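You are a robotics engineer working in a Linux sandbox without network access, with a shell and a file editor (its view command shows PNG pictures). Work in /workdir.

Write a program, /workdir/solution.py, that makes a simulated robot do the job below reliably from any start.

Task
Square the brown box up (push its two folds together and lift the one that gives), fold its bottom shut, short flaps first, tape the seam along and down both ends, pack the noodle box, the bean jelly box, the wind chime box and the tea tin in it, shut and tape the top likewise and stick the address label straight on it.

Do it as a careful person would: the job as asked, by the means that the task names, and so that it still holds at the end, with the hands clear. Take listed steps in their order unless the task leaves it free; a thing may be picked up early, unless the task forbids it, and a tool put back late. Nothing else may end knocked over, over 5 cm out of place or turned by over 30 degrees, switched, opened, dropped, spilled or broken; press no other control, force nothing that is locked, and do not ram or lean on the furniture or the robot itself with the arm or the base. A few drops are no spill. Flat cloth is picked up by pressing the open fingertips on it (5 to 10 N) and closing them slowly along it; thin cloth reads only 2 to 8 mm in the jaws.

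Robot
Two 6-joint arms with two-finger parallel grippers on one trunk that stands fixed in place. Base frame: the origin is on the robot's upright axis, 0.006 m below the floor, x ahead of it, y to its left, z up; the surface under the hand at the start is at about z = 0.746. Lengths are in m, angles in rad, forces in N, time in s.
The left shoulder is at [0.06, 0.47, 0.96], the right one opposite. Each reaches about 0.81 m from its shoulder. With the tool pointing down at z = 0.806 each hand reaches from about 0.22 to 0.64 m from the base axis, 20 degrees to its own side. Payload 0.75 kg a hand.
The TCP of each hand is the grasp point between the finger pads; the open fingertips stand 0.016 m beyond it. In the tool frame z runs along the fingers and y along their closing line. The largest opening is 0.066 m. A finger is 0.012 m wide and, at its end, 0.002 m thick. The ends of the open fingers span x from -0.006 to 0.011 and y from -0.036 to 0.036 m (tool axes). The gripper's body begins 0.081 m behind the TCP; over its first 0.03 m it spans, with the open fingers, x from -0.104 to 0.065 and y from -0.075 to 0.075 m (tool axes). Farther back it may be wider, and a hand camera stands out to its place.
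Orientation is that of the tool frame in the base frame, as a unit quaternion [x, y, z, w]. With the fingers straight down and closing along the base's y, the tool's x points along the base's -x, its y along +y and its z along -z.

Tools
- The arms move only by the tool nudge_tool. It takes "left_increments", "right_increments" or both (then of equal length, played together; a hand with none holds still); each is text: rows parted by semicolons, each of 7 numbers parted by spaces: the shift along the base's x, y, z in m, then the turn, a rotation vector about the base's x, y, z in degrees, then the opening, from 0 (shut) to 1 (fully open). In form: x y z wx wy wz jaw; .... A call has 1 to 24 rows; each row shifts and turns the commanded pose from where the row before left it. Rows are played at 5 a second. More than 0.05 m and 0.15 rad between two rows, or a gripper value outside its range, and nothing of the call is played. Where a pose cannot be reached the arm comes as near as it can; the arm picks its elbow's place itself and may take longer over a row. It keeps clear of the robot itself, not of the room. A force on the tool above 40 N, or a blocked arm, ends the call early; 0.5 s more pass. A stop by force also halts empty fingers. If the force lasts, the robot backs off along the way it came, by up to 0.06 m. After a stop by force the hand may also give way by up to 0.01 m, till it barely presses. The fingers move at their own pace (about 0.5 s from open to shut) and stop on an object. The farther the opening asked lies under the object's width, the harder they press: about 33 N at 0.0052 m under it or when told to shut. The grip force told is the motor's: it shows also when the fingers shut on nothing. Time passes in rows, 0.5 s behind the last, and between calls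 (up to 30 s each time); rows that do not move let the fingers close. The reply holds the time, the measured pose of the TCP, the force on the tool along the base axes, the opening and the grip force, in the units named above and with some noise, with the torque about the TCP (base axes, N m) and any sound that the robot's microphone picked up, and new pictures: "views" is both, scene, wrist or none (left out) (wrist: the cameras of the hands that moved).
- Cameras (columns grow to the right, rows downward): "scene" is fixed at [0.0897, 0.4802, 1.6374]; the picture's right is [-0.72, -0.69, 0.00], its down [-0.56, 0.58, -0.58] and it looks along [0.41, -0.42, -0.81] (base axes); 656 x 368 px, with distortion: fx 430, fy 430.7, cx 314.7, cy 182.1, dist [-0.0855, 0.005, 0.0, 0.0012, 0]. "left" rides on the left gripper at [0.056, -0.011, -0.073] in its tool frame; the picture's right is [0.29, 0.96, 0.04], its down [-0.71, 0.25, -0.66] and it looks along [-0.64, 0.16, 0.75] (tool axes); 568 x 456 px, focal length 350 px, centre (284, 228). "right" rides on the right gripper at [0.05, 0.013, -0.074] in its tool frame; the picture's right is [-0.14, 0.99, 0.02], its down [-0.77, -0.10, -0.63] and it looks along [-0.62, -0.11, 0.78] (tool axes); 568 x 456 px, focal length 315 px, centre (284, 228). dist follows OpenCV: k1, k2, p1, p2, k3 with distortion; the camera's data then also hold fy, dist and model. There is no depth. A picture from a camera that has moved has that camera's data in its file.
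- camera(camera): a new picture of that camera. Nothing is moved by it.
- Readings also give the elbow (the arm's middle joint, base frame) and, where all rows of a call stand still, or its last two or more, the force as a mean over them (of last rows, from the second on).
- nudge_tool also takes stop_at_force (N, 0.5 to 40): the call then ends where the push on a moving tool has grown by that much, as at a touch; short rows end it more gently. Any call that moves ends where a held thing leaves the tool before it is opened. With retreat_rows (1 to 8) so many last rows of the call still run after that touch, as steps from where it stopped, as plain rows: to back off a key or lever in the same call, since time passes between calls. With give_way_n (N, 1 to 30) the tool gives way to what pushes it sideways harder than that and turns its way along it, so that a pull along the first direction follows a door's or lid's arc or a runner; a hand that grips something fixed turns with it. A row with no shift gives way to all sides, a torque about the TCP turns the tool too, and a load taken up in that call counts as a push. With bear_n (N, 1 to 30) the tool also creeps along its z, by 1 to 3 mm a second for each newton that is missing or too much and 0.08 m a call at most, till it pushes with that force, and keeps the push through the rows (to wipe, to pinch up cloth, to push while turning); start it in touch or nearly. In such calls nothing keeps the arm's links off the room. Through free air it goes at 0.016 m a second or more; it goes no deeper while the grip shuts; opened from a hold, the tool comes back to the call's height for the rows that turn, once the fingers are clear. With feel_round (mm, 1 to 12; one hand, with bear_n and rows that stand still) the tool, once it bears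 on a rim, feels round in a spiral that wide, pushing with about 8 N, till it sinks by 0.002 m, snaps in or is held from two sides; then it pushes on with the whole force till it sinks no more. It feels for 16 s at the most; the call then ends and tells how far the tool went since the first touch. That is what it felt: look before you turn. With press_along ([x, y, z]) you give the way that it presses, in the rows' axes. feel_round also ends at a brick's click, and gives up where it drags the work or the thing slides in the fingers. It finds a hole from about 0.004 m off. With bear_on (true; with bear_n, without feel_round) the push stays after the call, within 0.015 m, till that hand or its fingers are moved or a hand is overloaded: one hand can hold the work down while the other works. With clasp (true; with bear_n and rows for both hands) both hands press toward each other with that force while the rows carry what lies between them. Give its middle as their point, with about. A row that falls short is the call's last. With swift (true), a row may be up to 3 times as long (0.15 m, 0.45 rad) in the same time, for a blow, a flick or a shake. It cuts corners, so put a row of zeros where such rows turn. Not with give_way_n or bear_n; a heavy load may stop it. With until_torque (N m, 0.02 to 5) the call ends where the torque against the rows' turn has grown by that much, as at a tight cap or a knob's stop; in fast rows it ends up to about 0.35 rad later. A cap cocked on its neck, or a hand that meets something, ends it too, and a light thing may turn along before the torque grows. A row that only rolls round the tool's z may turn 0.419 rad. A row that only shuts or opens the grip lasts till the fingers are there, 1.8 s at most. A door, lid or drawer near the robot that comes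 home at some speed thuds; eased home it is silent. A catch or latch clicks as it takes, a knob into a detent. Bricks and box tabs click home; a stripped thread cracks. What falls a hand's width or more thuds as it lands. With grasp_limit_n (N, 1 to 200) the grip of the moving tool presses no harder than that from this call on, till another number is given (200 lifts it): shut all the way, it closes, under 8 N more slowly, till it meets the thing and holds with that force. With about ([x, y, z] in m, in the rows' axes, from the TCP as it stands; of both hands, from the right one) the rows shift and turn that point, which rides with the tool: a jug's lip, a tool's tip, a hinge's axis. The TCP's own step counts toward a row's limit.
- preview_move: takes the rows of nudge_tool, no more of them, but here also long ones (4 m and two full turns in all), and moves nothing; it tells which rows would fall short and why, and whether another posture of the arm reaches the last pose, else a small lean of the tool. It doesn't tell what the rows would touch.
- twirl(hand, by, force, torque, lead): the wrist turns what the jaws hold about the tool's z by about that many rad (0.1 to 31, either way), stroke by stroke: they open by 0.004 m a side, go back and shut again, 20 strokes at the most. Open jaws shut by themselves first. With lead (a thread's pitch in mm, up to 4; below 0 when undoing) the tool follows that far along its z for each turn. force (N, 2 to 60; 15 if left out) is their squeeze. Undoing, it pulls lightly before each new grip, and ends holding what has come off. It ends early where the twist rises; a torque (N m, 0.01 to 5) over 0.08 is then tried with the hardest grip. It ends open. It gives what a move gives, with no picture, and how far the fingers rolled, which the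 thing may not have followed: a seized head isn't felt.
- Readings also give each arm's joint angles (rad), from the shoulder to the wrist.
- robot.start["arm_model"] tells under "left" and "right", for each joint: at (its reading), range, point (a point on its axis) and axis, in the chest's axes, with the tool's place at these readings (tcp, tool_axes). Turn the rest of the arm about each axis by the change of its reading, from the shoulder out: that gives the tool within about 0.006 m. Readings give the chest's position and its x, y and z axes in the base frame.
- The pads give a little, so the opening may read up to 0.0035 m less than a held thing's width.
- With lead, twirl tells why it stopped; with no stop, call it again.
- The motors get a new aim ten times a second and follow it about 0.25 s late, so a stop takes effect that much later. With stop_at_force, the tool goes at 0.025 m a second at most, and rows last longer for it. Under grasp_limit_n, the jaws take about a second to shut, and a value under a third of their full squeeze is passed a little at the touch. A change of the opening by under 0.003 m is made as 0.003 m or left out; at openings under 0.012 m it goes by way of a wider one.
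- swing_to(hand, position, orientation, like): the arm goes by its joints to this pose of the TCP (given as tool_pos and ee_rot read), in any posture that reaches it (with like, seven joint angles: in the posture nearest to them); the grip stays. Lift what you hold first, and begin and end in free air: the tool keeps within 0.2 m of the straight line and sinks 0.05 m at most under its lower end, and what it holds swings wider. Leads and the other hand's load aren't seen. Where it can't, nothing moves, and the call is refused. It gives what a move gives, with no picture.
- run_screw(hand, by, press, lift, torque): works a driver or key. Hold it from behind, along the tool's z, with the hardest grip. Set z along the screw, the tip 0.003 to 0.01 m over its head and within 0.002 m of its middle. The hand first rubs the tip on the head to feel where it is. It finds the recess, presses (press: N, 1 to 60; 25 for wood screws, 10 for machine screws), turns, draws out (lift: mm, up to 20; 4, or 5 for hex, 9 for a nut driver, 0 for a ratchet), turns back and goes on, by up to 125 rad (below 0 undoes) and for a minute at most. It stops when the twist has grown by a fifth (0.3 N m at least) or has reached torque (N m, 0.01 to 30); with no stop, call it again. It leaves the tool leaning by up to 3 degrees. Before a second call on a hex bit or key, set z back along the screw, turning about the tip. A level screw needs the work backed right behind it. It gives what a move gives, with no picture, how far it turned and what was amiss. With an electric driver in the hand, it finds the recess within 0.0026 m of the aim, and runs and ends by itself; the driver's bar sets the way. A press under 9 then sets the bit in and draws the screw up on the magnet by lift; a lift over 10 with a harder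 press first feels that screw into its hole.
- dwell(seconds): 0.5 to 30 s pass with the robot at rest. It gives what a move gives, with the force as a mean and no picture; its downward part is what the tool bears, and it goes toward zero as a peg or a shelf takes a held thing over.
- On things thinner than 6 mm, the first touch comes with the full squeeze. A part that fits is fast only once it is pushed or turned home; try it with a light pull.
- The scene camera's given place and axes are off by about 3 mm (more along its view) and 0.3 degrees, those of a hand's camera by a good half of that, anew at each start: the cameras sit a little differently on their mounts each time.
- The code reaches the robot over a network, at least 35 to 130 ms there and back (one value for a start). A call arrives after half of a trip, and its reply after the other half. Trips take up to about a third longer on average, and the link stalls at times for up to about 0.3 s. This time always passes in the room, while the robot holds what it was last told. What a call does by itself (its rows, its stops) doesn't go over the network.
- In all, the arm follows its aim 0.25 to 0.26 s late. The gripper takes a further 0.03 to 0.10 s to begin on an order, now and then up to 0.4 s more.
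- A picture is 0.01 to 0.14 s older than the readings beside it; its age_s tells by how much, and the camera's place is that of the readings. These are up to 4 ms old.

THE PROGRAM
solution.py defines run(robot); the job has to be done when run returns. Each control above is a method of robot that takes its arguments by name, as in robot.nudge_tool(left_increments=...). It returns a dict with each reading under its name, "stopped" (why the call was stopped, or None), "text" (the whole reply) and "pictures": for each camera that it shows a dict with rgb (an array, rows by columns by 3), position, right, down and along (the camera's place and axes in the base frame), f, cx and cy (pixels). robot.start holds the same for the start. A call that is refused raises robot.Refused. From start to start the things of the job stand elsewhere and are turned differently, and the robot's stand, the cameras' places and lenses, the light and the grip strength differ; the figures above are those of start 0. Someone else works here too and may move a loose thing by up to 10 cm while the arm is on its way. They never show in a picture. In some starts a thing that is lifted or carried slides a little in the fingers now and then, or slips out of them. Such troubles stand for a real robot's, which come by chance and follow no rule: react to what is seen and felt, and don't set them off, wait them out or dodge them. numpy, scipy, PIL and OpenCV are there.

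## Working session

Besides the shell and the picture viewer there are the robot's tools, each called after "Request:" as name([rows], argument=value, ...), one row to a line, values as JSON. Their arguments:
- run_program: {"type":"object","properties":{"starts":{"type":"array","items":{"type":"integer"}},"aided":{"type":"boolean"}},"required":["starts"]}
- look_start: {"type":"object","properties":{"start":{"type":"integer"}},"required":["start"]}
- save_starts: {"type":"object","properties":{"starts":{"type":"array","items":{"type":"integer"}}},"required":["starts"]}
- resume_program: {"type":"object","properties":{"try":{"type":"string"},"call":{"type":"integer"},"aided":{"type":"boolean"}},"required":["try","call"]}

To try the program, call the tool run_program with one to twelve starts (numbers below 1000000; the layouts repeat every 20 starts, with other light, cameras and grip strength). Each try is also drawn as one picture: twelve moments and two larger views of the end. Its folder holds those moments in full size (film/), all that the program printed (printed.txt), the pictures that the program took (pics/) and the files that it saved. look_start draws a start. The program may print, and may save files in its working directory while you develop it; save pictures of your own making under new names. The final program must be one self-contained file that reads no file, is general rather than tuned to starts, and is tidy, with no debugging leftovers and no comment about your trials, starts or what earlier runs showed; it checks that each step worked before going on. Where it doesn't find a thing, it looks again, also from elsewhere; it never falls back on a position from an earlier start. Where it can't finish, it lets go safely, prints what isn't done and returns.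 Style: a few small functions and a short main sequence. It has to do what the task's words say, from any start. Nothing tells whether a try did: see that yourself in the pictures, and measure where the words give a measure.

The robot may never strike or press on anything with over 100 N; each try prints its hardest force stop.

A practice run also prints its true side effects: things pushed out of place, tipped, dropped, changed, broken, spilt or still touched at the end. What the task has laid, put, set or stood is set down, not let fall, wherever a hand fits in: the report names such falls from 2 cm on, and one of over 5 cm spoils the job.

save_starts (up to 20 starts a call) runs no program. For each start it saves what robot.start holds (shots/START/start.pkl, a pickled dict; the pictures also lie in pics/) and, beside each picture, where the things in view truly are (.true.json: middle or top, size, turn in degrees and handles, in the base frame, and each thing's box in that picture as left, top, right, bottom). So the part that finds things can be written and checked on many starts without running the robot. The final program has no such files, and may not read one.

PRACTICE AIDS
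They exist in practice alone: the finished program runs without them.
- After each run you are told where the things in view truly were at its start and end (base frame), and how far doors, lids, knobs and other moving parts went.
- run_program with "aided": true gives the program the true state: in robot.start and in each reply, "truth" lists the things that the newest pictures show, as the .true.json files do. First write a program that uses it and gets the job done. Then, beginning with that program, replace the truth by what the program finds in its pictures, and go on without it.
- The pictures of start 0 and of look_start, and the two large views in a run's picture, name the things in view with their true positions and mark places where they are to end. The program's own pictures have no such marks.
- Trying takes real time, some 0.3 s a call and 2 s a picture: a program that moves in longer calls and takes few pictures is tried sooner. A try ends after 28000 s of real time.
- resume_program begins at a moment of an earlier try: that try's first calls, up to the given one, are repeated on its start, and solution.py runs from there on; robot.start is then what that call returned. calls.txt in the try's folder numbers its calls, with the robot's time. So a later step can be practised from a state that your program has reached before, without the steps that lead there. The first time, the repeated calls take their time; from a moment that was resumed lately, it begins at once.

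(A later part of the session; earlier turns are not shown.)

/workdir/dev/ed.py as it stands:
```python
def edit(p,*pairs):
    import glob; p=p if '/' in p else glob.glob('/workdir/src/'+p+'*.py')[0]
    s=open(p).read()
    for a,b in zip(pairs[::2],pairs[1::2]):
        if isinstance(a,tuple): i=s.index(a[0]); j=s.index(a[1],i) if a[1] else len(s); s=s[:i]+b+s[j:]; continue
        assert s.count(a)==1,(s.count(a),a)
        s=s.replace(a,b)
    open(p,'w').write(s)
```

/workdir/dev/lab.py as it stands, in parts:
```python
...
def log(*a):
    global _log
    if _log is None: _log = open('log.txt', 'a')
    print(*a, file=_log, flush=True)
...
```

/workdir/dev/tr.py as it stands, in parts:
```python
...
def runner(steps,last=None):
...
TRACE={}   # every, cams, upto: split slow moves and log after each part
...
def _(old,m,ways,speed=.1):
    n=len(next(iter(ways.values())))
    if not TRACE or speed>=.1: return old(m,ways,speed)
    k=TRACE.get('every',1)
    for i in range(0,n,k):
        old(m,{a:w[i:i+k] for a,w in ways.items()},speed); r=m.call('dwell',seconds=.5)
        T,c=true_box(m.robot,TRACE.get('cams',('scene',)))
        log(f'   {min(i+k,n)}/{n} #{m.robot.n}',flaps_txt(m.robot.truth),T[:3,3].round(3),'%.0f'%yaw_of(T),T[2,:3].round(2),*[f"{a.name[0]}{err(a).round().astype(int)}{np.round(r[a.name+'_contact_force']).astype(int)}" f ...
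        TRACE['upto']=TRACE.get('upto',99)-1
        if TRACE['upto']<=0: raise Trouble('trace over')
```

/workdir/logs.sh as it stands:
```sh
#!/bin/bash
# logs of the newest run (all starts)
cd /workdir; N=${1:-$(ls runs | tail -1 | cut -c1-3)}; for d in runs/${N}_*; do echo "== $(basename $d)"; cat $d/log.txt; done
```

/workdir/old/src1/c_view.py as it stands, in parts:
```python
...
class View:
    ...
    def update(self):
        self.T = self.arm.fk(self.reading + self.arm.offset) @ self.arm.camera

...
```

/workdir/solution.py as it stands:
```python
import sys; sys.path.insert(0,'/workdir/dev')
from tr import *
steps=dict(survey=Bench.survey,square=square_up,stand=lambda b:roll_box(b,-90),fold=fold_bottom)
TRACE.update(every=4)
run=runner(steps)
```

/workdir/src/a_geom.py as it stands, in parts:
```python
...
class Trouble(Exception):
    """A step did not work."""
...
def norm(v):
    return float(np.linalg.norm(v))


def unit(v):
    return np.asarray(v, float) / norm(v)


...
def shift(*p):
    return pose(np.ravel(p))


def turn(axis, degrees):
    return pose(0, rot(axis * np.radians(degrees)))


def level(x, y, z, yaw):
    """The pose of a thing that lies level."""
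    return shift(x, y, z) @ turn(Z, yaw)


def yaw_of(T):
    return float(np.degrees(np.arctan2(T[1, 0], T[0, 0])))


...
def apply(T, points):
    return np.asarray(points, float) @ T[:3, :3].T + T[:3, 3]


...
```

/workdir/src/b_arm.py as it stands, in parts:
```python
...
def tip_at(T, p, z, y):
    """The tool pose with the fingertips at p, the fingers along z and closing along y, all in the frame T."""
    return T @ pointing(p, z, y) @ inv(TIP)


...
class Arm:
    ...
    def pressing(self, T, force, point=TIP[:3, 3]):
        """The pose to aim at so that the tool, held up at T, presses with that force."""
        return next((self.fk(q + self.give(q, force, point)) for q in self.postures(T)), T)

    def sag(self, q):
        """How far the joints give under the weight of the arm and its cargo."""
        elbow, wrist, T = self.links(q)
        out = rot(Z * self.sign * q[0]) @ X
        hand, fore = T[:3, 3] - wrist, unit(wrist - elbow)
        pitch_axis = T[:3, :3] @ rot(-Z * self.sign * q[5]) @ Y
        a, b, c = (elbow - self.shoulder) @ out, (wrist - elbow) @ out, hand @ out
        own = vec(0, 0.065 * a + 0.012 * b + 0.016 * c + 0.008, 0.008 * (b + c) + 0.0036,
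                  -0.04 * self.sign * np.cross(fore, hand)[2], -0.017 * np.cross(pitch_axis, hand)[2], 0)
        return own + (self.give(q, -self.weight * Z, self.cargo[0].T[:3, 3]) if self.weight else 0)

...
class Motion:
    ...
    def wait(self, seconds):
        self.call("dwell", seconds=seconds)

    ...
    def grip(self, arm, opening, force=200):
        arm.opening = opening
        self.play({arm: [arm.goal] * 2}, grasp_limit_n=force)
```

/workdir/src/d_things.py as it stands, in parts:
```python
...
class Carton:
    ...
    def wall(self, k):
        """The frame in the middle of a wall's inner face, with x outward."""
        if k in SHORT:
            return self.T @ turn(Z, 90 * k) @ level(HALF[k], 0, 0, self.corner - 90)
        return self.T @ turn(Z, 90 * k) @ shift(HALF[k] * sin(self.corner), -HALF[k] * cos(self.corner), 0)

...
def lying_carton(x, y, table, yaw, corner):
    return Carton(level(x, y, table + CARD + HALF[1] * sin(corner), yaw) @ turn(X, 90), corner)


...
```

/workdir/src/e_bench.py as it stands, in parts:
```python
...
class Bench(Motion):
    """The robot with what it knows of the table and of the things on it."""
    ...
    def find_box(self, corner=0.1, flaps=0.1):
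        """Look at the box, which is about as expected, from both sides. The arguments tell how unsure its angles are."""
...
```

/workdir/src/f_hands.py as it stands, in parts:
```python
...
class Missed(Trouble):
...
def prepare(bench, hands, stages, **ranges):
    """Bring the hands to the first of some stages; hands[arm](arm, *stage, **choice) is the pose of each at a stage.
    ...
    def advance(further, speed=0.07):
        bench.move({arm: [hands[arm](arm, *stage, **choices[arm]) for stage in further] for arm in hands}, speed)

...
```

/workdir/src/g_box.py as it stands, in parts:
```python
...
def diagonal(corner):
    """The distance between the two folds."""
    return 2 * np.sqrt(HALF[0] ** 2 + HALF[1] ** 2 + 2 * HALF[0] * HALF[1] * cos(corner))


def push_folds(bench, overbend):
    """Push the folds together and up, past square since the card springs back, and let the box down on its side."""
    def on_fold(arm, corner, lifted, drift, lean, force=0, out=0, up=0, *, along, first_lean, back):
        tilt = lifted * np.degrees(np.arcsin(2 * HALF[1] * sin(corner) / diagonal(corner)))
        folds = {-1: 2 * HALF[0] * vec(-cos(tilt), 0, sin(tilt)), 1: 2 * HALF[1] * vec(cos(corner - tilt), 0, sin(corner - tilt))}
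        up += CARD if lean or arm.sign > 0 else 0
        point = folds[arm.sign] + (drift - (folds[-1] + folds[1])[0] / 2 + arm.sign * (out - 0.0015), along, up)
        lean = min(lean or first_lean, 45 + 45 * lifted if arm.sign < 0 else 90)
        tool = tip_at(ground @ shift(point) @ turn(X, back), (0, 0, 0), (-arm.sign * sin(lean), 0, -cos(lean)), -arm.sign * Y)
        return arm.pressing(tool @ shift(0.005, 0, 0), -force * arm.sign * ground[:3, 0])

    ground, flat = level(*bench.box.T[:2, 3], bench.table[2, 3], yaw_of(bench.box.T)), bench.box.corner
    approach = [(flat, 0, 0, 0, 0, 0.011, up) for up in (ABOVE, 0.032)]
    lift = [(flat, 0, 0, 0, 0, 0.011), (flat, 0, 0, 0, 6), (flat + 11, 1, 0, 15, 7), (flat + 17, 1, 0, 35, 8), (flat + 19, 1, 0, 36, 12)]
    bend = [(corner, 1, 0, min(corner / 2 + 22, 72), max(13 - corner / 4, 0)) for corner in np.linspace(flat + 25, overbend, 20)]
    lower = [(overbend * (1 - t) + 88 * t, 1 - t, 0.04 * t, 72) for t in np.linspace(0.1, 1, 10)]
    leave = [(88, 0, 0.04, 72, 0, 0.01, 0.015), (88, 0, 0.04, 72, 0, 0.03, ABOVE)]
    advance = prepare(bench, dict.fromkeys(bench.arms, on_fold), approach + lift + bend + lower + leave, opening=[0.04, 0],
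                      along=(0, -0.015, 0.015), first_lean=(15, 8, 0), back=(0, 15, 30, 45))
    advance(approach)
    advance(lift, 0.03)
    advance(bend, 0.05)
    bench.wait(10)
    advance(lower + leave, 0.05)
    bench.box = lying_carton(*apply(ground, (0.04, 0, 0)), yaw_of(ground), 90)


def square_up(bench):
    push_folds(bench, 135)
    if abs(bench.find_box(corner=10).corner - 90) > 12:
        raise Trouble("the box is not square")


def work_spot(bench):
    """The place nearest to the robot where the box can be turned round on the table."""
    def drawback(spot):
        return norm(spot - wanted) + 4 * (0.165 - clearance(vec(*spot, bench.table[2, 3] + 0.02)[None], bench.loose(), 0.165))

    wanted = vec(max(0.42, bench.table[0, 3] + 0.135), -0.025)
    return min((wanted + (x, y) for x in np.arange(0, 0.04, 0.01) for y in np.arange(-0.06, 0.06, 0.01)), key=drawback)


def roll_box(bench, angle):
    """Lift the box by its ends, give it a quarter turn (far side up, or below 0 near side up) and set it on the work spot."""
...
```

```bash
cd /workdir && python3 - <<'EOF'
import sys; sys.path.insert(0,'dev')
from ed import edit
edit('b',"0.016 * c + 0.008,","0.016 * c + 0.0065,")
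edit('g',"def push_folds(bench, overbend):","def push_folds(bench, overbend, aim_up):",
'''let the box down on its side."""
    def on_fold''','''let the box down on its side.

    The left fold is met on the table; the right one, which lies higher, aim_up above its underside.
    """
    def on_fold''',
"        up += CARD if lean or arm.sign > 0 else 0\n","        up += CARD if lean else aim_up if arm.sign > 0 else 0\n",
"(flat + 19, 1, 0, 36, 12)]","(flat + 19, 1, 0, 36, 16)]",
"    bend = [(corner, 1, 0, min(corner / 2 + 22, 72), max(13 - corner / 4, 0)) for corner in np.linspace(flat + 25, overbend, 20)]\n",
"    bend = [(corner, 1, 0, min(corner / 2 + 22, 72), max(13 - corner / 4, 0)) for corner in np.linspace(flat + 25, overbend, 20)]\n",
("    advance(approach)\n","def work_spot"),'''    advance(approach)
    advance(lift + bend[:3], 0.03)
    gap = norm(apply(bench.left.at, (-0.002, 0, 0.016)) - apply(bench.right.at, (-0.002, 0, 0.016)))
    print('gap', gap - diagonal(bend[2][0]))
    if abs(gap - diagonal(bend[2][0])) > 0.01:
        return advance(lift[::-1] + approach[::-1], 0.04)
    advance(bend[3:], 0.05)
    bench.wait(10)
    advance(lower + leave, 0.05)
    bench.box = lying_carton(*apply(ground, (0.04, 0, 0)), yaw_of(ground), 90)


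def square_up(bench):
    for aim_up in (0.001, -0.001, 0.003, -0.003, 0.002):
        push_folds(bench, 135, aim_up)
        if abs(bench.find_box(corner=10).corner - 90) < 12:
            return
    raise Trouble("the box does not come square")


''')
edit('/workdir/dev/tr.py',"LAST={}\n","LAST={}\nlab.print=lambda *a,**k: print(*a,**k) if k else log('  >',*[np.round(x,4) if isinstance(x,(float,np.ndarray)) else x for x in a])\n")
EOF
sed -i 's/every=4/every=6/' solution.py
```

```text
(no output)
```

Request:
resume_program(try="065_start19", call=62, aided=true)

```text
start 19: the program ran to its end; ended at 190 s after 55 calls; force stops 0; side effects: none; picture: runs/068_start19/film.png
truly, at the start (base frame, m): brown box middle [0.409, 0.058, 0.737], turned -84.0 degrees; noodle box middle [0.474, 0.418, 0.751], turned 100.0 degrees; brown box inside top [0.365, 0.054, 0.819], turned -84.0 degrees; bean jelly box middle [0.222, 0.46, 0.75], turned -173.0 degrees; wind chime box middle [0.298, 0.264, 0.762], turned -18.0 degrees; tea tin middle [0.319, -0.286, 0.77], turned -88.0 degrees; address label middle [0.536, 0.302, 0.81], turned -84.0 degrees; brown box back bottom flap middle [0.334, -0.11, 0.746], turned to 0.0 degrees (shut 90.0, open 0.0); brown box front bottom flap middle [0.318, 0.049, 0.737], turned to 0.0 degrees (shut 90.0, open 0.0); brown box back wall middle [0.425, -0.101, 0.746], turned to 178.0 degrees (shut 90.0, open 0.0); brown box left bottom flap middle [0.319, 0.085, 0.744], turned to 0.0 degrees (shut 90.0, open 0.0); brown box left wall middle [0.406, 0.093, 0.744], turned to 2.0 degrees (shut 90.0, open 0.0); brown box back top flap middle [0.516, -0.092, 0.746], turned to 0.0 degrees (shut 90.0, open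 0.0); brown box front top flap middle [0.5, 0.067, 0.737], turned to 0.0 degrees (shut 90.0, open 0.0); brown box left top flap middle [0.493, 0.102, 0.744], turned to 0.0 degrees (shut 90.0, open 0.0); label feeder middle [0.562, 0.304, 0.773], turned -84.0 degrees
truly, at the end (base frame, m): brown box middle [0.57, 0.157, 0.867], turned -125.0 degrees; noodle box middle [0.474, 0.418, 0.751], turned 100.0 degrees; brown box inside top [0.637, 0.11, 0.911], turned -125.0 degrees; wind chime box middle [0.298, 0.264, 0.762], turned -18.0 degrees; tea tin middle [0.319, -0.286, 0.77], turned -88.0 degrees; address label middle [0.536, 0.302, 0.81], turned -84.0 degrees; brown box right bottom flap middle [0.517, -0.017, 0.954], turned to 0.1 degrees (shut 90.0, open 0.0); brown box right wall middle [0.517, -0.017, 0.867], turned to 44.8 degrees (shut 90.0, open 0.0); brown box front bottom flap middle [0.57, 0.157, 0.958], turned to 0.1 degrees (shut 90.0, open 0.0); brown box back bottom flap middle [0.6, -0.003, 0.958], turned to -0.1 degrees (shut 90.0, open 0.0); brown box right top flap middle [0.517, -0.017, 0.779], turned to -0.1 degrees (shut 90.0, open 0.0); brown box back wall middle [0.6, -0.003, 0.867], turned to 135.2 degrees (shut 90.0, open 0.0); brown box left bottom flap middle [0.653, 0.171, 0.954], turned to -0.2 degrees (shut 90.0, open 0.0); brown box front top flap middle [0.57, 0.157, 0.775], turned to 0.3 degrees (shut 90.0, open 0.0); red tape gun middle [0.482, -0.367, 0.764], turned 24.0 degrees; brown box back top flap middle [0.599, -0.002, 0.775], turned to 1.4 degrees (shut 90.0, open 0.0)
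truly, parts that move: brown box back bottom flap turns from 90 (shut) to 0 (open) degrees: 0 at the start, -0.1 to 0 on the way, -0.1 at the end; brown box front bottom flap turns from 90 (shut) to 0 (open) degrees: 0 at the start, 0 to 0.1 on the way, 0.1 at the end; brown box back wall turns from 90 (shut) to 0 (open) degrees: 178 at the start, 94.5 to 178 on the way, 135.2 at the end; brown box left bottom flap turns from 90 (shut) to 0 (open) degrees: 0 at the start, -0.2 to 0 on the way, -0.2 at the end; brown box left wall turns from 90 (shut) to 0 (open) degrees: 2 at the start, 2 to 85.5 on the way, 44.8 at the end; brown box back top flap turns from 90 (shut) to 0 (open) degrees: 0 at the start, 0 to 1.4 on the way, 1.4 at the end; brown box front top flap turns from 90 (shut) to 0 (open) degrees: 0 at the start, 0 to 0.3 on the way, 0.3 at the end; brown box left top flap turns from 90 (shut) to 0 (open) degrees: 0 at the start, 0 to 0 on the way, 0 at the end
```

```bash
cd /workdir && ./logs.sh | cut -c1-200
```

```text
== 068_start19
  plan left 0.05 open=0.04 alon=0 firs=15 back=0 
  plan right 0.06 open=0.04 alon=-0.015 firs=15 back=0 
   2/2 #67 c=2 b[-0 0 0 0] t[-0 0 0 0] [ 0.417 -0.021  0.742] -84 [-0.  1. -0.] l[ 0 -2  1][ 2 -2  5] r[0 1 2][2 2 6]
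   6/8 #71 c=26 b[-0 0 0 0] t[0 0 0 0] [ 0.416 -0.023  0.781] -85 [-0.18  0.98 -0.  ] l[ 4  8 -5][ -3   9 -10] r[  5 -12  -2][ 9 -6 -9]
   8/8 #74 c=38 b[-0 0 0 0] t[0 0 0 0] [ 0.416 -0.023  0.799] -85 [-0.26  0.97  0.  ] l[ 3  5 -3][ 11  -1 -10] r[ 4 -7 -2][11 -1 -8]
  > gap 0.0008
   6/17 #77 c=72 b[-0 0 0 0] t[0 0 0 0] [ 0.419 -0.023  0.849] -84 [-0.48  0.88 -0.  ] l[1 1 0][ 4 -2  0] r[ 2 -3  0][ 3 -1 -1]
   12/17 #80 c=58 b[-0 0 0 0] t[0 0 0 0] [0.419 0.025 0.925] -85 [-0.61  0.79 -0.  ] l[3 0 2][-6  4 -2] r[ 1 -1 -2][-2 -2 -8]
  # 82 dwell ['heard: thud']
   17/17 #83 c=45 b[0 -0 0 0] t[-0 1 0 0] [0.585 0.077 0.867] -125 [-0.  0.  1.] l[2 0 1][-10   7   4] r[1 0 0][-6 -4 -2]
   6/12 #87 c=45 b[0 -0 0 0] t[-0 1 0 0] [0.585 0.077 0.867] -125 [-0.  0.  1.] l[ 2 -2  3][-10   8   7] r[0 1 0][12  5 -9]
   12/12 #90 c=45 b[0 -0 0 0] t[-0 1 0 0] [0.585 0.077 0.867] -125 [-0.  0.  1.] l[ 0  0 -1][12 -8 -7] r[ 0 -1 -1][ 0  1 -9]
  box [3, 2, 3] moved [0. 0.] 0 c=90 [0 0 0 0] err [-159. -144.  -47.] 40.4 c=45 b[0 -0 -0 0] t[-0 1 0 0]
FAIL Trouble('the box is not as it should be') square_up:50>find_box:173
```

```bash
cd /workdir && python3 - <<'EOF'
import sys; sys.path.insert(0,'dev')
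from ed import edit
edit('/workdir/dev/tr.py',"        log(f'   {min(i+k,n)}/{n} #","        if 'show' in TRACE: log(f'   {min(i+k,n)}/{n} #{m.robot.n}',TRACE['show'](m,T,c,r))\n        else: log(f'   {min(i+k,n)}/{n} #")
EOF
cat > solution.py <<'EOF'
import sys; sys.path.insert(0,'/workdir/dev')
from tr import *
steps=dict(survey=Bench.survey,square=square_up,stand=lambda b:roll_box(b,-90),fold=fold_bottom)
def show(m,T,c,r):
    G=turn(Z,yaw_of(m.box.T)); out=f'c={c:.0f} {T[2,:3].round(2)}'
    for a in m.arms:
        h=apply(T,a.sign*vec(.115+.08*cos(c),.08*sin(c),0)); out+=f" {a.name[0]}{(apply(inv(G),apply(a.at,(-.002,0,.016))-h)*1e3).round(1)} lean {np.degrees(np.arccos(-a.at[2,2])):.0f}"
    return out
TRACE.update(every=1,show=show,upto=22)
run=runner(steps)
EOF
```

```text
(no output)
```

Request:
resume_program(try="065_start19", call=62, aided=true)

```text
start 19: the program ran to its end; ended at 163 s after 68 calls; force stops 0; side effects: gift box back bottom is still touched; gift box right bottom is still touched; gift box is still touched; gift box left bottom is still touched; picture: runs/069_start19/film.png
truly, at the start (base frame, m): brown box middle [0.409, 0.058, 0.737], turned -84.0 degrees; noodle box middle [0.474, 0.418, 0.751], turned 100.0 degrees; brown box inside top [0.365, 0.054, 0.819], turned -84.0 degrees; bean jelly box middle [0.222, 0.46, 0.75], turned -173.0 degrees; wind chime box middle [0.298, 0.264, 0.762], turned -18.0 degrees; tea tin middle [0.319, -0.286, 0.77], turned -88.0 degrees; address label middle [0.536, 0.302, 0.81], turned -84.0 degrees; brown box back bottom flap middle [0.334, -0.11, 0.746], turned to 0.0 degrees (shut 90.0, open 0.0); brown box front bottom flap middle [0.318, 0.049,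 0.737], turned to 0.0 degrees (shut 90.0, open 0.0); brown box back wall middle [0.425, -0.101, 0.746], turned to 178.0 degrees (shut 90.0, open 0.0); brown box left bottom flap middle [0.319, 0.085, 0.744], turned to 0.0 degrees (shut 90.0, open 0.0); brown box left wall middle [0.406, 0.093, 0.744], turned to 2.0 degrees (shut 90.0, open 0.0); brown box back top flap middle [0.516, -0.092, 0.746], turned to 0.0 degrees (shut 90.0, open 0.0); brown box front top flap middle [0.5, 0.067, 0.737], turned to 0.0 degrees (shut 90.0, open 0.0); brown box left top flap middle [0.493, 0.102, 0.744], turned to 0.0 degrees (shut 90.0, open 0.0); label feeder middle [0.562, 0.304, 0.773], turned -84.0 degrees
truly, at the end (base frame, m): brown box middle [0.47, 0.104, 0.866], turned -108.0 degrees; noodle box middle [0.474, 0.418, 0.751], turned 100.0 degrees; brown box inside top [0.475, 0.053, 0.944], turned -108.0 degrees; bean jelly box middle [0.222, 0.46, 0.75], turned -173.0 degrees; wind chime box middle [0.298, 0.264, 0.762], turned -18.0 degrees; tea tin middle [0.319, -0.286, 0.77], turned -88.0 degrees; address label middle [0.536, 0.302, 0.81], turned -84.0 degrees; brown box front bottom flap middle [0.395, 0.095, 0.917], turned to -0.0 degrees (shut 90.0, open 0.0); brown box right bottom flap middle [0.391, -0.073, 0.876], turned to -0.0 degrees (shut 90.0, open 0.0); brown box left bottom flap middle [0.452, 0.115, 0.998], turned to 1.0 degrees (shut 90.0, open 0.0); brown box right wall middle [0.463, -0.065, 0.827], turned to 57.4 degrees (shut 90.0, open 0.0); brown box back bottom flap middle [0.442, -0.054, 0.962], turned to 0.0 degrees (shut 90.0, open 0.0); brown box left wall middle [0.525, 0.123, 0.95], turned to 57.4 degrees (shut 90.0, open 0.0);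 brown box back wall middle [0.518, -0.045, 0.911], turned to 122.6 degrees (shut 90.0, open 0.0); brown box front top flap middle [0.546, 0.112, 0.816], turned to 1.9 degrees (shut 90.0, open 0.0); brown box right top flap middle [0.535, -0.056, 0.779], turned to 0.9 degrees (shut 90.0, open 0.0)
truly, parts that move: brown box back bottom flap turns from 90 (shut) to 0 (open) degrees: 0 at the start, 0 to 0 on the way, 0 at the end; brown box front bottom flap turns from 90 (shut) to 0 (open) degrees: 0 at the start, 0 to 0 on the way, -0 at the end; brown box back wall turns from 90 (shut) to 0 (open) degrees: 178 at the start, 78.3 to 178 on the way, 122.6 at the end; brown box left bottom flap turns from 90 (shut) to 0 (open) degrees: 0 at the start, 0 to 1 on the way, 1 at the end; brown box left wall turns from 90 (shut) to 0 (open) degrees: 2 at the start, 2 to 83.6 on the way, 57.4 at the end; brown box back top flap turns from 90 (shut) to 0 (open) degrees: 0 at the start, 0 to 0 on the way, 0 at the end; brown box front top flap turns from 90 (shut) to 0 (open) degrees: 0 at the start, 0 to 1.9 on the way, 1.9 at the end; brown box left top flap turns from 90 (shut) to 0 (open) degrees: 0 at the start, 0 to 0 on the way, 0 at the end
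```

```bash
cd /workdir && ./logs.sh | cut -c1-200
```

```text
== 069_start19
  plan left 0.05 open=0.04 alon=0 firs=15 back=0 
  plan right 0.06 open=0.04 alon=-0.015 firs=15 back=0 
   1/2 #67 c=2 [-0.  1. -0.] l[ -0.8   6.4 114.5] lean 15 r[ 15.5 -13.  113.8] lean 15
   2/2 #70 c=2 [-0.  1. -0.] l[-1.6  7.1 30.4] lean 15 r[ 15.  -13.2  31.6] lean 15
   1/8 #73 c=2 [-0.  1. -0.] l[-1.5  7.1  0.1] lean 15 r[ 15.9 -10.9  -2.5] lean 15
   2/8 #76 c=2 [-0.  1. -0.] l[ 5.9  6.1 -0.4] lean 15 r[  6.4 -10.8  -1.4] lean 15
   3/8 #79 c=6 [-0.04  1.    0.01] l[5.9 5.8 0.1] lean 14 r[ 5.7 -8.6  0.2] lean 14
   4/8 #82 c=18 [-0.12  0.99 -0.  ] l[ 6.5  5.4 -0.1] lean 34 r[ 5.4 -5.8 -0.3] lean 34
   5/8 #85 c=20 [-0.13  0.99  0.  ] l[ 6.3  6.  -0.3] lean 35 r[ 4.8 -7.3  0.1] lean 35
   6/8 #88 c=26 [-0.19  0.98  0.01] l[ 6.4  5.8 -0.6] lean 35 r[ 5.9 -8.1 -0.3] lean 35
   7/8 #91 c=32 [-0.22  0.98  0.  ] l[6.3 6.3 0.9] lean 38 r[ 5.4 -7.1  0.3] lean 38
   8/8 #94 c=38 [-0.26  0.97  0.  ] l[6.9 5.8 0.5] lean 41 r[ 5.5 -7.2  0.2] lean 41
  > gap -0.0004
   1/17 #97 c=43 [-0.3   0.95  0.  ] l[6.5 5.7 0.8] lean 44 r[ 5.9 -7.8  0. ] lean 44
   2/17 #100 c=48 [-0.33  0.94  0.01] l[6.6 6.  1. ] lean 47 r[ 5.6 -9.1  0.5] lean 47
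   3/17 #103 c=54 [-0.37  0.93  0.  ] l[6.  5.6 0.4] lean 49 r[  5.2 -10.3   0.1] lean 49
   4/17 #106 c=60 [-0.41  0.91  0.  ] l[6.2 5.5 0. ] lean 52 r[  5.4 -10.2  -0. ] lean 52
   5/17 #109 c=66 [-0.45  0.9   0.  ] l[ 6.   5.5 -0.6] lean 55 r[  5.9 -12.7   0.3] lean 55
   6/17 #112 c=72 [-0.48  0.88 -0.  ] l[6.1 5.7 0.3] lean 58 r[  6.6 -12.5   0.1] lean 58
   7/17 #115 c=78 [-0.51  0.86 -0.  ] l[6.  5.5 0.8] lean 61 r[  6.7 -12.6   0.6] lean 61
   8/17 #118 c=84 [-0.55  0.84  0.  ] l[5.6 5.9 0.3] lean 64 r[  6.7 -12.    1.5] lean 64
   9/17 #121 c=90 [-0.58  0.81  0.  ] l[5.1 5.5 0.5] lean 67 r[  7.4 -12.7   1.4] lean 67
   10/17 #124 c=96 [-0.6  0.8 -0. ] l[5.1 5.3 0.9] lean 70 r[  7.3 -14.3   2.2] lean 70
   11/17 #127 c=102 [-0.63  0.78 -0.  ] l[ 5.   4.2 -0.4] lean 72 r[  8.3 -14.8   2.3] lean 72
   12/17 #130 c=57 [-0.52  0.64  0.56] l[ 96.1 -96.  -42.3] lean 72 r[  3.6 -69.   35.1] lean 72
FAIL Trouble('trace over') square_up:49>push_folds:41>advance:119
```

```bash
cd /workdir && python3 - <<'EOF'
import sys; sys.path.insert(0,'dev')
from ed import edit
edit('g',("def diagonal(","def work_spot"),'''def left_fold(bench):
    """The frame on the table under the left fold of the lying box, with x toward the right fold."""
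    x, y, _ = apply(bench.box.wall(3), (0, -HALF[0], 0))
    return level(x, y, bench.table[2, 3], yaw_of(bench.box.T))


def to_right_fold(corner):
    return 2 * vec(HALF[0] + HALF[1] * cos(corner), 0, HALF[1] * sin(corner))


def find_tube(bench, ground, corner):
    """Find the box that should lie with its left fold on that frame, and tell its corner angle."""
    x, y, _ = apply(ground, to_right_fold(corner) / 2)
    bench.box = lying_carton(x, y, ground[2, 3], yaw_of(ground), corner)
    return bench.find_box(corner=15).corner


def push_folds(bench, aim_up):
    """Push the folds together and lift the right one. It lies a little off the table and is met aim_up above its underside."""
    def on_fold(arm, corner, force, out=0, up=0, *, along, first_lean, back):
        lean = np.interp(corner, (flat + 8, flat + 15, 85), (first_lean, 35, 30 - 15 * arm.sign))
        up += np.interp(corner, (flat, flat + 8), (aim_up, 0.012) if arm.sign > 0 else (0, 0.01))
        point = to_right_fold(corner) * (arm.sign > 0) + (slid(corner) + arm.sign * (out - 0.001), along, up)
        tool = tip_at(ground @ shift(point) @ turn(X, back), (0, 0, 0), (-arm.sign * sin(lean), 0, -cos(lean)), -arm.sign * Y)
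        return arm.pressing(tool @ shift(0.005, 0, 0), -force * arm.sign * ground[:3, :3] @ unit(to_right_fold(corner)))

    def slid(corner):
        return 0.9 * (to_right_fold(flat) - to_right_fold(corner))[0]

    ground, flat = left_fold(bench), max(bench.box.corner, 2)
    approach = [(flat, 0, 0.011, ABOVE), (flat, 0, 0.011, 0.032)]
    squeeze = [(flat, 0, 0.011), (flat, 6), (flat + 8, 7), (flat + 15, 8), (flat + 17, 15)]
    lift = [(corner, max(11 - corner / 8, 3)) for corner in np.linspace(flat + 24, 80, 9)]
    leave = [(80, 0, 0.02, 0.005), (80, 0, 0.04, 0.04), (80, 0, 0.04, ABOVE)]
    advance = prepare(bench, dict.fromkeys(bench.arms, on_fold), approach + squeeze + lift + leave, opening=[0.04, 0],
                      along=(0, -0.015, 0.015), first_lean=(15, 8, 0), back=(0, 15, 30, 45))
    advance(approach)
    advance(squeeze, 0.03)
    advance(lift, 0.05)
    bench.wait(8)
    advance(leave, 0.04)
    return find_tube(bench, ground @ shift(slid(80), 0, 0), 48)


def overbend(bench, farthest):
    """Take the right fold between the fingertips and bring it well past square, since the card springs back."""
    def as_stop(arm, corner, back, force, away):
        return tip_at(ground, (-0.005 - back / 3, 0, 0.003), (1, 0, -0.9), arm.sign * Z) @ shift(0, 0, -back - away)

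    def on_fold(arm, corner, back, force, away):
        slope = max(corner / 2, 20)
        point = to_right_fold(corner) + CARD * Z + (back - inset * cos(slope) + CARD * sin(slope)) * vec(cos(slope), 0, sin(slope))
        tool = tip_at(ground, point, (-cos(slope), 0, -sin(slope)), arm.sign * Z)
        return arm.pressing(tool, ground[:3, :3] @ vec(-0.4, 0, -1) * force)

    def width(corner):
        return 2 * (inset * sin(corner / 2) + CARD * cos(corner / 2))

    ground, first, inset = left_fold(bench), bench.box.corner, 0.026
    approach = [(first, 0.06, 0, 0.14), (first, 0.02, 0, 0), (first, 0, 0, 0)]
    bend = [(corner, 0, np.interp(corner, (60, 85), (2, 7)), 0) for corner in np.linspace(first, 88, 5)]
    bend += [(corner, 0, 7, 0.19) for corner in np.linspace(88, farthest, 5)]
    unbend = [(corner, 0, 2, 0.19) for corner in np.linspace(farthest, 90, 5)] + [(90, 0.05, 0, 0.14)]
    advance = prepare(bench, {bench.left: as_stop, bench.right: on_fold}, approach + bend + unbend, opening=[0])
    bench.grip(bench.right, width(first) + 0.012)
    advance(approach, 0.05)
    for stage in bend:
        bench.right.opening = width(stage[0])
        advance([stage], 0.06)
    bench.wait(10)
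    advance(unbend, 0.05)
    return find_tube(bench, ground, 90)


def square_up(bench):
    for aim_up in (0.001, -0.001, 0.003, -0.003, 0.002):
        if push_folds(bench, aim_up) > 28:
            break
    farthest = 130
    for _ in range(4):
        lack = 90 - overbend(bench, farthest)
        if lack < 3:
            return
        farthest += min(lack * 1.2, 12)
    raise Trouble("the box does not come square")


''')
EOF
cat > solution.py <<'EOF'
import sys; sys.path.insert(0,'/workdir/dev')
from tr import *
steps=dict(survey=Bench.survey,square=square_up,stand=lambda b:roll_box(b,-90),fold=fold_bottom)
TRACE.update(every=5)
run=runner(steps)
EOF
time python3 dev/dry.py square 19 9 2 3 5 -v
```

```text
2 t=72 cpu=3 set aside noodle box | plan left 0.02 open=0.066 spin=0 pitc=0 | plan left 0.02 open=0.066 spin=0 pitc=0 | by [0.06  0.222] | plan left 0.73 open=0.04 alon=-0.015 firs=0 back=30 (strain 0.31@15/19 d=0.511 q=[ 0.7  1.   1.3 -1.7 -0.6  0.5]; gap 5@5) | plan right 0.04 open=0.04 alon=0 firs=15 back=0 | plan left inf | FAIL [square] the left hand has no room or no reach @square_up>overbend>prepare>reach
3 t=117 cpu=4 [square] | set aside noodle box | plan left 0.15 open=0.061 spin=0 pitc=10 | plan left 0.15 open=0.061 spin=0 pitc=10 | by [0.    0.245] | plan left 0.06 open=0.04 alon=0 firs=15 back=15 | plan right 0.10 open=0 alon=0.015 firs=15 back=0 | plan left 0.69 open=0 (strain 0.65@2/19 d=0.545 q=[ 0.7  1.1  1.1  1.1  0.8 -0.1]; gap 14@1) | plan right 0.05 open=0
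5 t=143 cpu=5 [square] | set aside tape gun | plan right 0.02 open=0.04 spin=0 pitc=0 | plan right 0.02 open=0.04 spin=0 pitc=0 | by [ 0.025 -0.043] | plan left 0.63 open=0.04 alon=-0.015 firs=15 back=30 (strain 0.54@18/19 d=0.387 q=[ 1.1  0.4  2.  -1.8  0.3  1.4]; gap 7@11) | plan right 0.05 open=0.04 alon=0 firs=15 back=15 | set aside bean jelly box | plan left 0.03 open=0.057 spin=0 pitc=0 | plan left 0.03 open=0.057 spin=0 pitc=0 | by [-0.01   0.017] | plan left 0.70 open=0 (strain 0.64@2/19 d=0.434 q=[ 0.9  0.8  1.7  2.3  0.3 -0.9]; gap 15@1) | plan right 0.08 open=0
9 t=117 cpu=3 [square] | set aside noodle box | plan left 0.04 open=0.066 spin=0 pitc=10 | plan left 0.04 open=0.066 spin=0 pitc=10 | by [0.    0.245] | plan left 0.05 open=0.04 alon=0 firs=15 back=0 | plan right 0.08 open=0 alon=-0.015 firs=15 back=0 | plan left 0.53 open=0 (strain 0.28@2/19 d=0.517 q=[ 0.5  1.   1.3  1.1  1.  -0.4]; gap 30@0) | plan right 0.04 open=0
19 t=90 cpu=1 [square] | plan left 0.04 open=0.04 alon=0 firs=15 back=0 | plan right 0.04 open=0.04 alon=0 firs=15 back=0 | plan left 0.52 open=0 (strain 0.00@0/19 d=0.335 q=[ 0.3  0.2  2.2  1.2  0.8 -0.6]; gap 28@1) | plan right 0.05 open=0
real	0m17.037s
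user	0m16.732s
sys	0m0.189s
```

```bash
cd /workdir && python3 - <<'EOF'
import sys; sys.path.insert(0,'dev')
from ed import edit
edit('g',"(slid(corner) + arm.sign * (out - 0.001), along, up)","(arm.sign * (out - 0.001), along, up)",
"tip_at(ground @ shift(point) @ turn(X, back)","tip_at(slid(corner) @ shift(point) @ turn(X, back)",
"        return 0.9 * (to_right_fold(flat) - to_right_fold(corner))[0]\n","        return ground @ shift(vec(0.145, work_spot(bench)[0] - bench.box.T[0, 3], 0) * (cos(flat) - cos(corner)))\n",
"ground @ shift(slid(80), 0, 0), 48","slid(80), 48",
("    def as_stop(","        tool = tip_at(ground, point"),'''    def as_stop(arm, corner, out, force, away, back):
        foot = ground @ shift(-0.005 - out / 3, 0, 0.004) @ turn(X, back)
        return tip_at(foot, (0, 0, 0), (1, 0, -1.05), -Z) @ shift(0, 0, -out - away)

    def on_fold(arm, corner, out, force, away, back):
        slope = max(corner / 2, 20)
        point = to_right_fold(corner) + CARD * Z + (out - inset * cos(slope) + CARD * sin(slope)) * vec(cos(slope), 0, sin(slope))
''',"approach + bend + unbend, opening=[0])","approach + bend + unbend, opening=[0], back=(0, 12, 24))")
edit('g',"    def slid(corner):\n        return ground @ shift(vec(0.145, work_spot(bench)[0] - bench.box.T[0, 3], 0) *","    def slid(corner):\n        return ground @ shift(drift *",
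"    approach = [(flat, 0, 0.011, ABOVE)","    drift = vec(0.145, work_spot(bench)[0] - bench.box.T[0, 3], 0)\n    approach = [(flat, 0, 0.011, ABOVE)")
EOF
python3 dev/dry.py square 19 2 3 -v
```

```text
2 t=120 cpu=4 [square] | set aside noodle box | plan left 0.02 open=0.066 spin=0 pitc=0 | plan left 0.02 open=0.066 spin=0 pitc=0 | by [0.06  0.222] | plan left 0.63 open=0.04 alon=-0.015 firs=0 back=30 (strain 0.27@2/19 d=0.483 q=[ 0.7  0.8  1.5 -0.5  0.4 -0.8]; gap 6@5) | plan right 0.04 open=0.04 alon=0 firs=15 back=0 | plan left 0.27 open=0 back=12 | plan right 0.06 open=0 back=0
3 t=116 cpu=3 [square] | set aside noodle box | plan left 0.15 open=0.061 spin=0 pitc=10 | plan left 0.15 open=0.061 spin=0 pitc=10 | by [0.    0.245] | plan left 0.05 open=0.04 alon=0 firs=15 back=15 | plan right 0.10 open=0 alon=0.015 firs=15 back=0 | plan left 0.08 open=0 back=12 | plan right 0.05 open=0 back=0
19 t=90 cpu=1 [square] | plan left 0.04 open=0.04 alon=0 firs=15 back=0 | plan right 0.04 open=0.04 alon=0 firs=15 back=0 | plan left 0.04 open=0 back=0 | plan right 0.05 open=0 back=0
```

Request:
resume_program(try="065_start19", call=62, aided=true)

```text
start 19: the program ran to its end; ended at 285 s after 126 calls; force stops 1, the hardest at 40 N; side effects: gift box back is still touched; picture: runs/070_start19/film.png
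truly, at the start (base frame, m): brown box middle [0.409, 0.058, 0.737], turned -84.0 degrees; noodle box middle [0.474, 0.418, 0.751], turned 100.0 degrees; brown box inside top [0.365, 0.054, 0.819], turned -84.0 degrees; bean jelly box middle [0.222, 0.46, 0.75], turned -173.0 degrees; wind chime box middle [0.298, 0.264, 0.762], turned -18.0 degrees; tea tin middle [0.319, -0.286, 0.77], turned -88.0 degrees; address label middle [0.536, 0.302, 0.81], turned -84.0 degrees; brown box back bottom flap middle [0.334, -0.11, 0.746], turned to 0.0 degrees (shut 90.0, open 0.0); brown box front bottom flap middle [0.318, 0.049, 0.737], turned to 0.0 degrees (shut 90.0, open 0.0); brown box back wall middle [0.425, -0.101, 0.746], turned to 178.0 degrees (shut 90.0, open 0.0); brown box left bottom flap middle [0.319, 0.085, 0.744], turned to 0.0 degrees (shut 90.0, open 0.0); brown box left wall middle [0.406, 0.093, 0.744], turned to 2.0 degrees (shut 90.0, open 0.0); brown box back top flap middle [0.516, -0.092, 0.746], turned to 0.0 degrees (shut 90.0, open 0.0); brown box front top flap middle [0.5, 0.067, 0.737], turned to 0.0 degrees (shut 90.0, open 0.0); brown box left top flap middle [0.493, 0.102, 0.744], turned to 0.0 degrees (shut 90.0, open 0.0); label feeder middle [0.562, 0.304, 0.773], turned -84.0 degrees
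truly, at the end (base frame, m): brown box middle [0.415, -0.054, 0.737], turned -84.0 degrees; noodle box middle [0.474, 0.418, 0.751], turned 100.0 degrees; bean jelly box middle [0.222, 0.46, 0.75], turned -173.0 degrees; wind chime box middle [0.298, 0.264, 0.762], turned -18.0 degrees; tea tin middle [0.319, -0.286, 0.77], turned -88.0 degrees; address label middle [0.536, 0.302, 0.81], turned -84.0 degrees; brown box left wall middle [0.403, 0.067, 0.818], turned to 93.9 degrees (shut 90.0, open 0.0); brown box left top flap middle [0.49, 0.076, 0.819], turned to 0.0 degrees (shut 90.0, open 0.0); brown box back wall middle [0.414, -0.043, 0.9], turned to 86.1 degrees (shut 90.0, open 0.0); brown box right wall middle [0.426, -0.165, 0.819], turned to 93.9 degrees (shut 90.0, open 0.0); brown box back top flap middle [0.505, -0.035, 0.9], turned to 0.0 degrees (shut 90.0, open 0.0); brown box left bottom flap middle [0.316, 0.059, 0.818], turned to 0.0 degrees (shut 90.0, open 0.0); brown box back bottom flap middle [0.323, -0.052, 0.9], turned to 0.0 degrees (shut 90.0, open 0.0); brown box right top flap middle [0.513, -0.157, 0.819], turned to 0.0 degrees (shut 90.0, open 0.0); brown box right bottom flap middle [0.339, -0.173, 0.818], turned to 1.3 degrees (shut 90.0, open 0.0); brown box front bottom flap middle [0.324, -0.063, 0.737], turned to 0.1 degrees (shut 90.0, open 0.0)
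truly, parts that move: brown box back bottom flap turns from 90 (shut) to 0 (open) degrees: 0 at the start, 0 to 0 on the way, 0 at the end; brown box front bottom flap turns from 90 (shut) to 0 (open) degrees: 0 at the start, 0 to 0.1 on the way, 0.1 at the end; brown box back wall turns from 90 (shut) to 0 (open) degrees: 178 at the start, 48.1 to 178 on the way, 86.1 at the end; brown box left bottom flap turns from 90 (shut) to 0 (open) degrees: 0 at the start, 0 to 0 on the way, 0 at the end; brown box left wall turns from 90 (shut) to 0 (open) degrees: 2 at the start, 2 to 131.9 on the way, 93.9 at the end; brown box back top flap turns from 90 (shut) to 0 (open) degrees: 0 at the start, 0 to 0 on the way, 0 at the end; brown box front top flap turns from 90 (shut) to 0 (open) degrees: 0 at the start, 0 to 1.3 on the way, 1.3 at the end; brown box left top flap turns from 90 (shut) to 0 (open) degrees: 0 at the start, 0 to 0 on the way, 0 at the end
```

```bash
cd /workdir && ./logs.sh | cut -c1-200
```

```text
== 070_start19
  plan left 0.04 open=0.04 alon=0 firs=15 back=0 
  plan right 0.04 open=0.04 alon=0 firs=15 back=0 
   2/2 #67 c=2 b[-0 0 0 0] t[-0 0 0 0] [ 0.417 -0.021  0.742] -84 [-0.  1.  0.] l[0 0 1][ 2 -2  5] r[-1  0  0][2 1 4]
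   5/5 #71 c=26 b[-0 0 0 0] t[-0 0 0 0] [ 0.416 -0.025  0.775] -84 [-0.04  1.   -0.  ] l[10 17 -6][-10  23   2] r[ 14 -21   2][ -1 -19  -3]
   5/9 #74 c=26 b[-0 0 0 0] t[-0 0 0 0] [ 0.418 -0.048  0.811] -85 [-0.04  1.    0.  ] l[4 3 0][-9  9  6] r[ 2 -4 -1][ 0 -3 -8]
   9/9 #77 c=26 b[-0 0 0 0] t[-0 0 0 0] [ 0.421 -0.075  0.826] -84 [-0.03  1.    0.  ] l[3 3 0][-9 10  6] r[ 1 -2 -1][ 4  0 -5]
   3/3 #81 c=40 b[2 0 0 -0] t[0 0 0 1] [ 0.424 -0.118  0.79 ] -85 [ 0.  1. -0.] l[ 2  0 -1][ 2 -2 -9] r[ 0 -1 -2][  1   1 -10]
  box [91] moved [-1. -3.] -1 c=40 [0 0 0 0] err [ 5. -5.  1.] -0.3 c=40 b[2 0 0 -0] t[0 0 0 1]
  set aside tape gun
  locate tape [ 1 -6  0] 0.72 near
  plan right 0.01 open=0.04 spin=0 pitc=0  
  close tape [ 1 -5 -1] [49] change [-0.5  0.6]
   1/1 #105 c=40 b[2 0 0 -0] t[0 0 0 1] [ 0.424 -0.118  0.79 ] -85 [ 0.  1. -0.] r[0 0 0][2 0 6]
   1/1 #108 c=40 b[2 0 0 -0] t[0 0 0 1] [ 0.424 -0.118  0.79 ] -85 [ 0.  1. -0.] r[1 0 1][3 0 6]
   1/1 #112 c=40 b[2 0 0 -0] t[0 0 0 1] [ 0.424 -0.118  0.79 ] -85 [ 0.  1. -0.] r[-1  0 -3][ -1   0 -15]
  plan right 0.01 open=0.04 spin=0 pitc=0  
   1/1 #119 c=40 b[2 0 0 -0] t[0 0 0 1] [ 0.424 -0.118  0.79 ] -85 [ 0.  1. -0.] r[0 2 1][4 0 4]
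   1/1 #122 c=40 b[2 0 0 -0] t[0 0 0 1] [ 0.424 -0.118  0.79 ] -85 [ 0.  1. -0.] r[0 2 4][2 0 8]
  by [0.019 0.   ]
  plan left 0.04 open=0 back=0 
  plan right 0.03 open=0 back=0 
   3/3 #130 c=40 b[2 0 0 -0] t[0 0 0 1] [ 0.424 -0.118  0.79 ] -85 [ 0.  1. -0.] l[ 1 -2  4][-9  8  8] r[-2  2  0][ 3 -3  4]
   1/1 #133 c=39 b[1 0 0 -0] t[0 0 0 1] [ 0.423 -0.116  0.789] -85 [0. 1. 0.] l[ 1 -2  4][-8 10  7] r[-2  2 -1][-4 -1  5]
   1/1 #136 c=47 b[1 0 0 -0] t[-0 0 0 1] [ 0.423 -0.107  0.802] -85 [ 0.03  1.   -0.  ] l[ 2 -3  5][-9  9  7] r[ 0 -1  0][ 9 -3 -7]
   1/1 #139 c=61 b[1 0 0 0] t[-0 0 0 1] [ 0.423 -0.093  0.811] -85 [0.01 1.   0.  ] l[ 2 -3  5][-10  10   8] r[1 0 0][-2 -5 -7]
   1/1 #142 c=77 b[1 0 0 0] t[-0 0 0 1] [ 0.42  -0.074  0.817] -86 [ 0.  1. -0.] l[ 3 -2  5][-8  9  7] r[1 1 8][-4 -4 -2]
   1/1 #145 c=89 b[1 0 0 0] t[-0 0 0 1] [ 0.419 -0.058  0.819] -86 [ 0.  1. -0.] l[ 3 -1  4][-8 10  7] r[2 1 6][ 1 -3 -2]
   1/1 #148 c=89 b[1 0 0 0] t[-0 0 0 1] [ 0.419 -0.058  0.819] -86 [ 0.  1. -0.] l[-1  0 -1][ 9 -5 -7] r[2 2 6][-1 -3 -3]
   1/1 #151 c=93 b[1 0 0 0] t[-0 0 0 1] [ 0.416 -0.035  0.819] -86 [-0.  1.  0.] l[-1  0 -1][ 9 -6 -7] r[1 3 7][-10  -7   7]
   1/1 #154 c=106 b[1 0 0 0] t[-0 0 0 1] [ 0.414 -0.016  0.815] -86 [-0.  1. -0.] l[-1  0 -1][ 9 -5 -8] r[ 1  7 10][-7 -5  8]
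   1/1 #157 c=116 b[1 0 0 0] t[-0 0 0 1] [ 0.413 -0.003  0.81 ] -86 [-0.  1. -0.] l[-1  0 -1][ 9 -5 -7] r[ 2  5 10][-9 -7  7]
   1/1 #160 c=132 b[1 0 0 0] t[-0 0 0 1] [0.408 0.001 0.798] -86 [-0.  1.  0.] l[-1  0 -1][ 9 -4 -8] r[-2  4  4][-12 -10   3]
   5/6 #164 c=92 b[1 0 0 0] t[0 0 0 1] [ 0.415 -0.053  0.819] -85 [0. 1. 0.] l[-1  0 -1][ 8 -5 -8] r[-2  2 -1][14  7 -5]
   6/6 #167 c=88 b[1 0 0 0] t[0 0 0 1] [ 0.416 -0.059  0.819] -85 [-0.  1.  0.] l[ 0 -2  0][12 -6 -7] r[-2  2 -3][ -2   1 -10]
  box [87] moved [-3. -2.] 0 c=88 [0 0 0 0] err [ 5. -6.  2.] -0.5 c=88 b[1 0 0 0] t[0 0 0 1]
CKPT square 070_start19 179 t=264
  plan left 0.04 open=0.06 firs=30 last=30 slan=10 
  plan right 0.09 open=0.06 firs=40 last=20 slan=10 
   5/15 #184 c=88 b[1 0 0 0] t[0 0 0 1] [ 0.417 -0.057  0.819] -85 [-0.  1.  0.] l[0 0 0][  1   2 -10] r[0 1 0][-1 -1 -9]
   10/15 #187 c=88 b[1 0 0 0] t[0 0 0 1] [ 0.417 -0.056  0.819] -85 [-0.  1. -0.] l[ 0 -1  3][-15   6   3] r[0 2 3][-11  -3   4]
  # 188 nudge_tool ['stopped in row 8 (right hand): the force on the tool passed its limit at 40 N (the readings are from after the stop); the commanded pose is now the measured one']
  ! 188 a move was cut short: stopped in row 8 (right hand): the force on the tool passed its limit at 40 N (the readings are from after the stop); the comman
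FAIL Trouble('a move was cut short: stopped in row 8 (right hand): the force on the tool passed its limit at 40 N (the readings are from after the stop); the commanded pose is now the measured one') r
```

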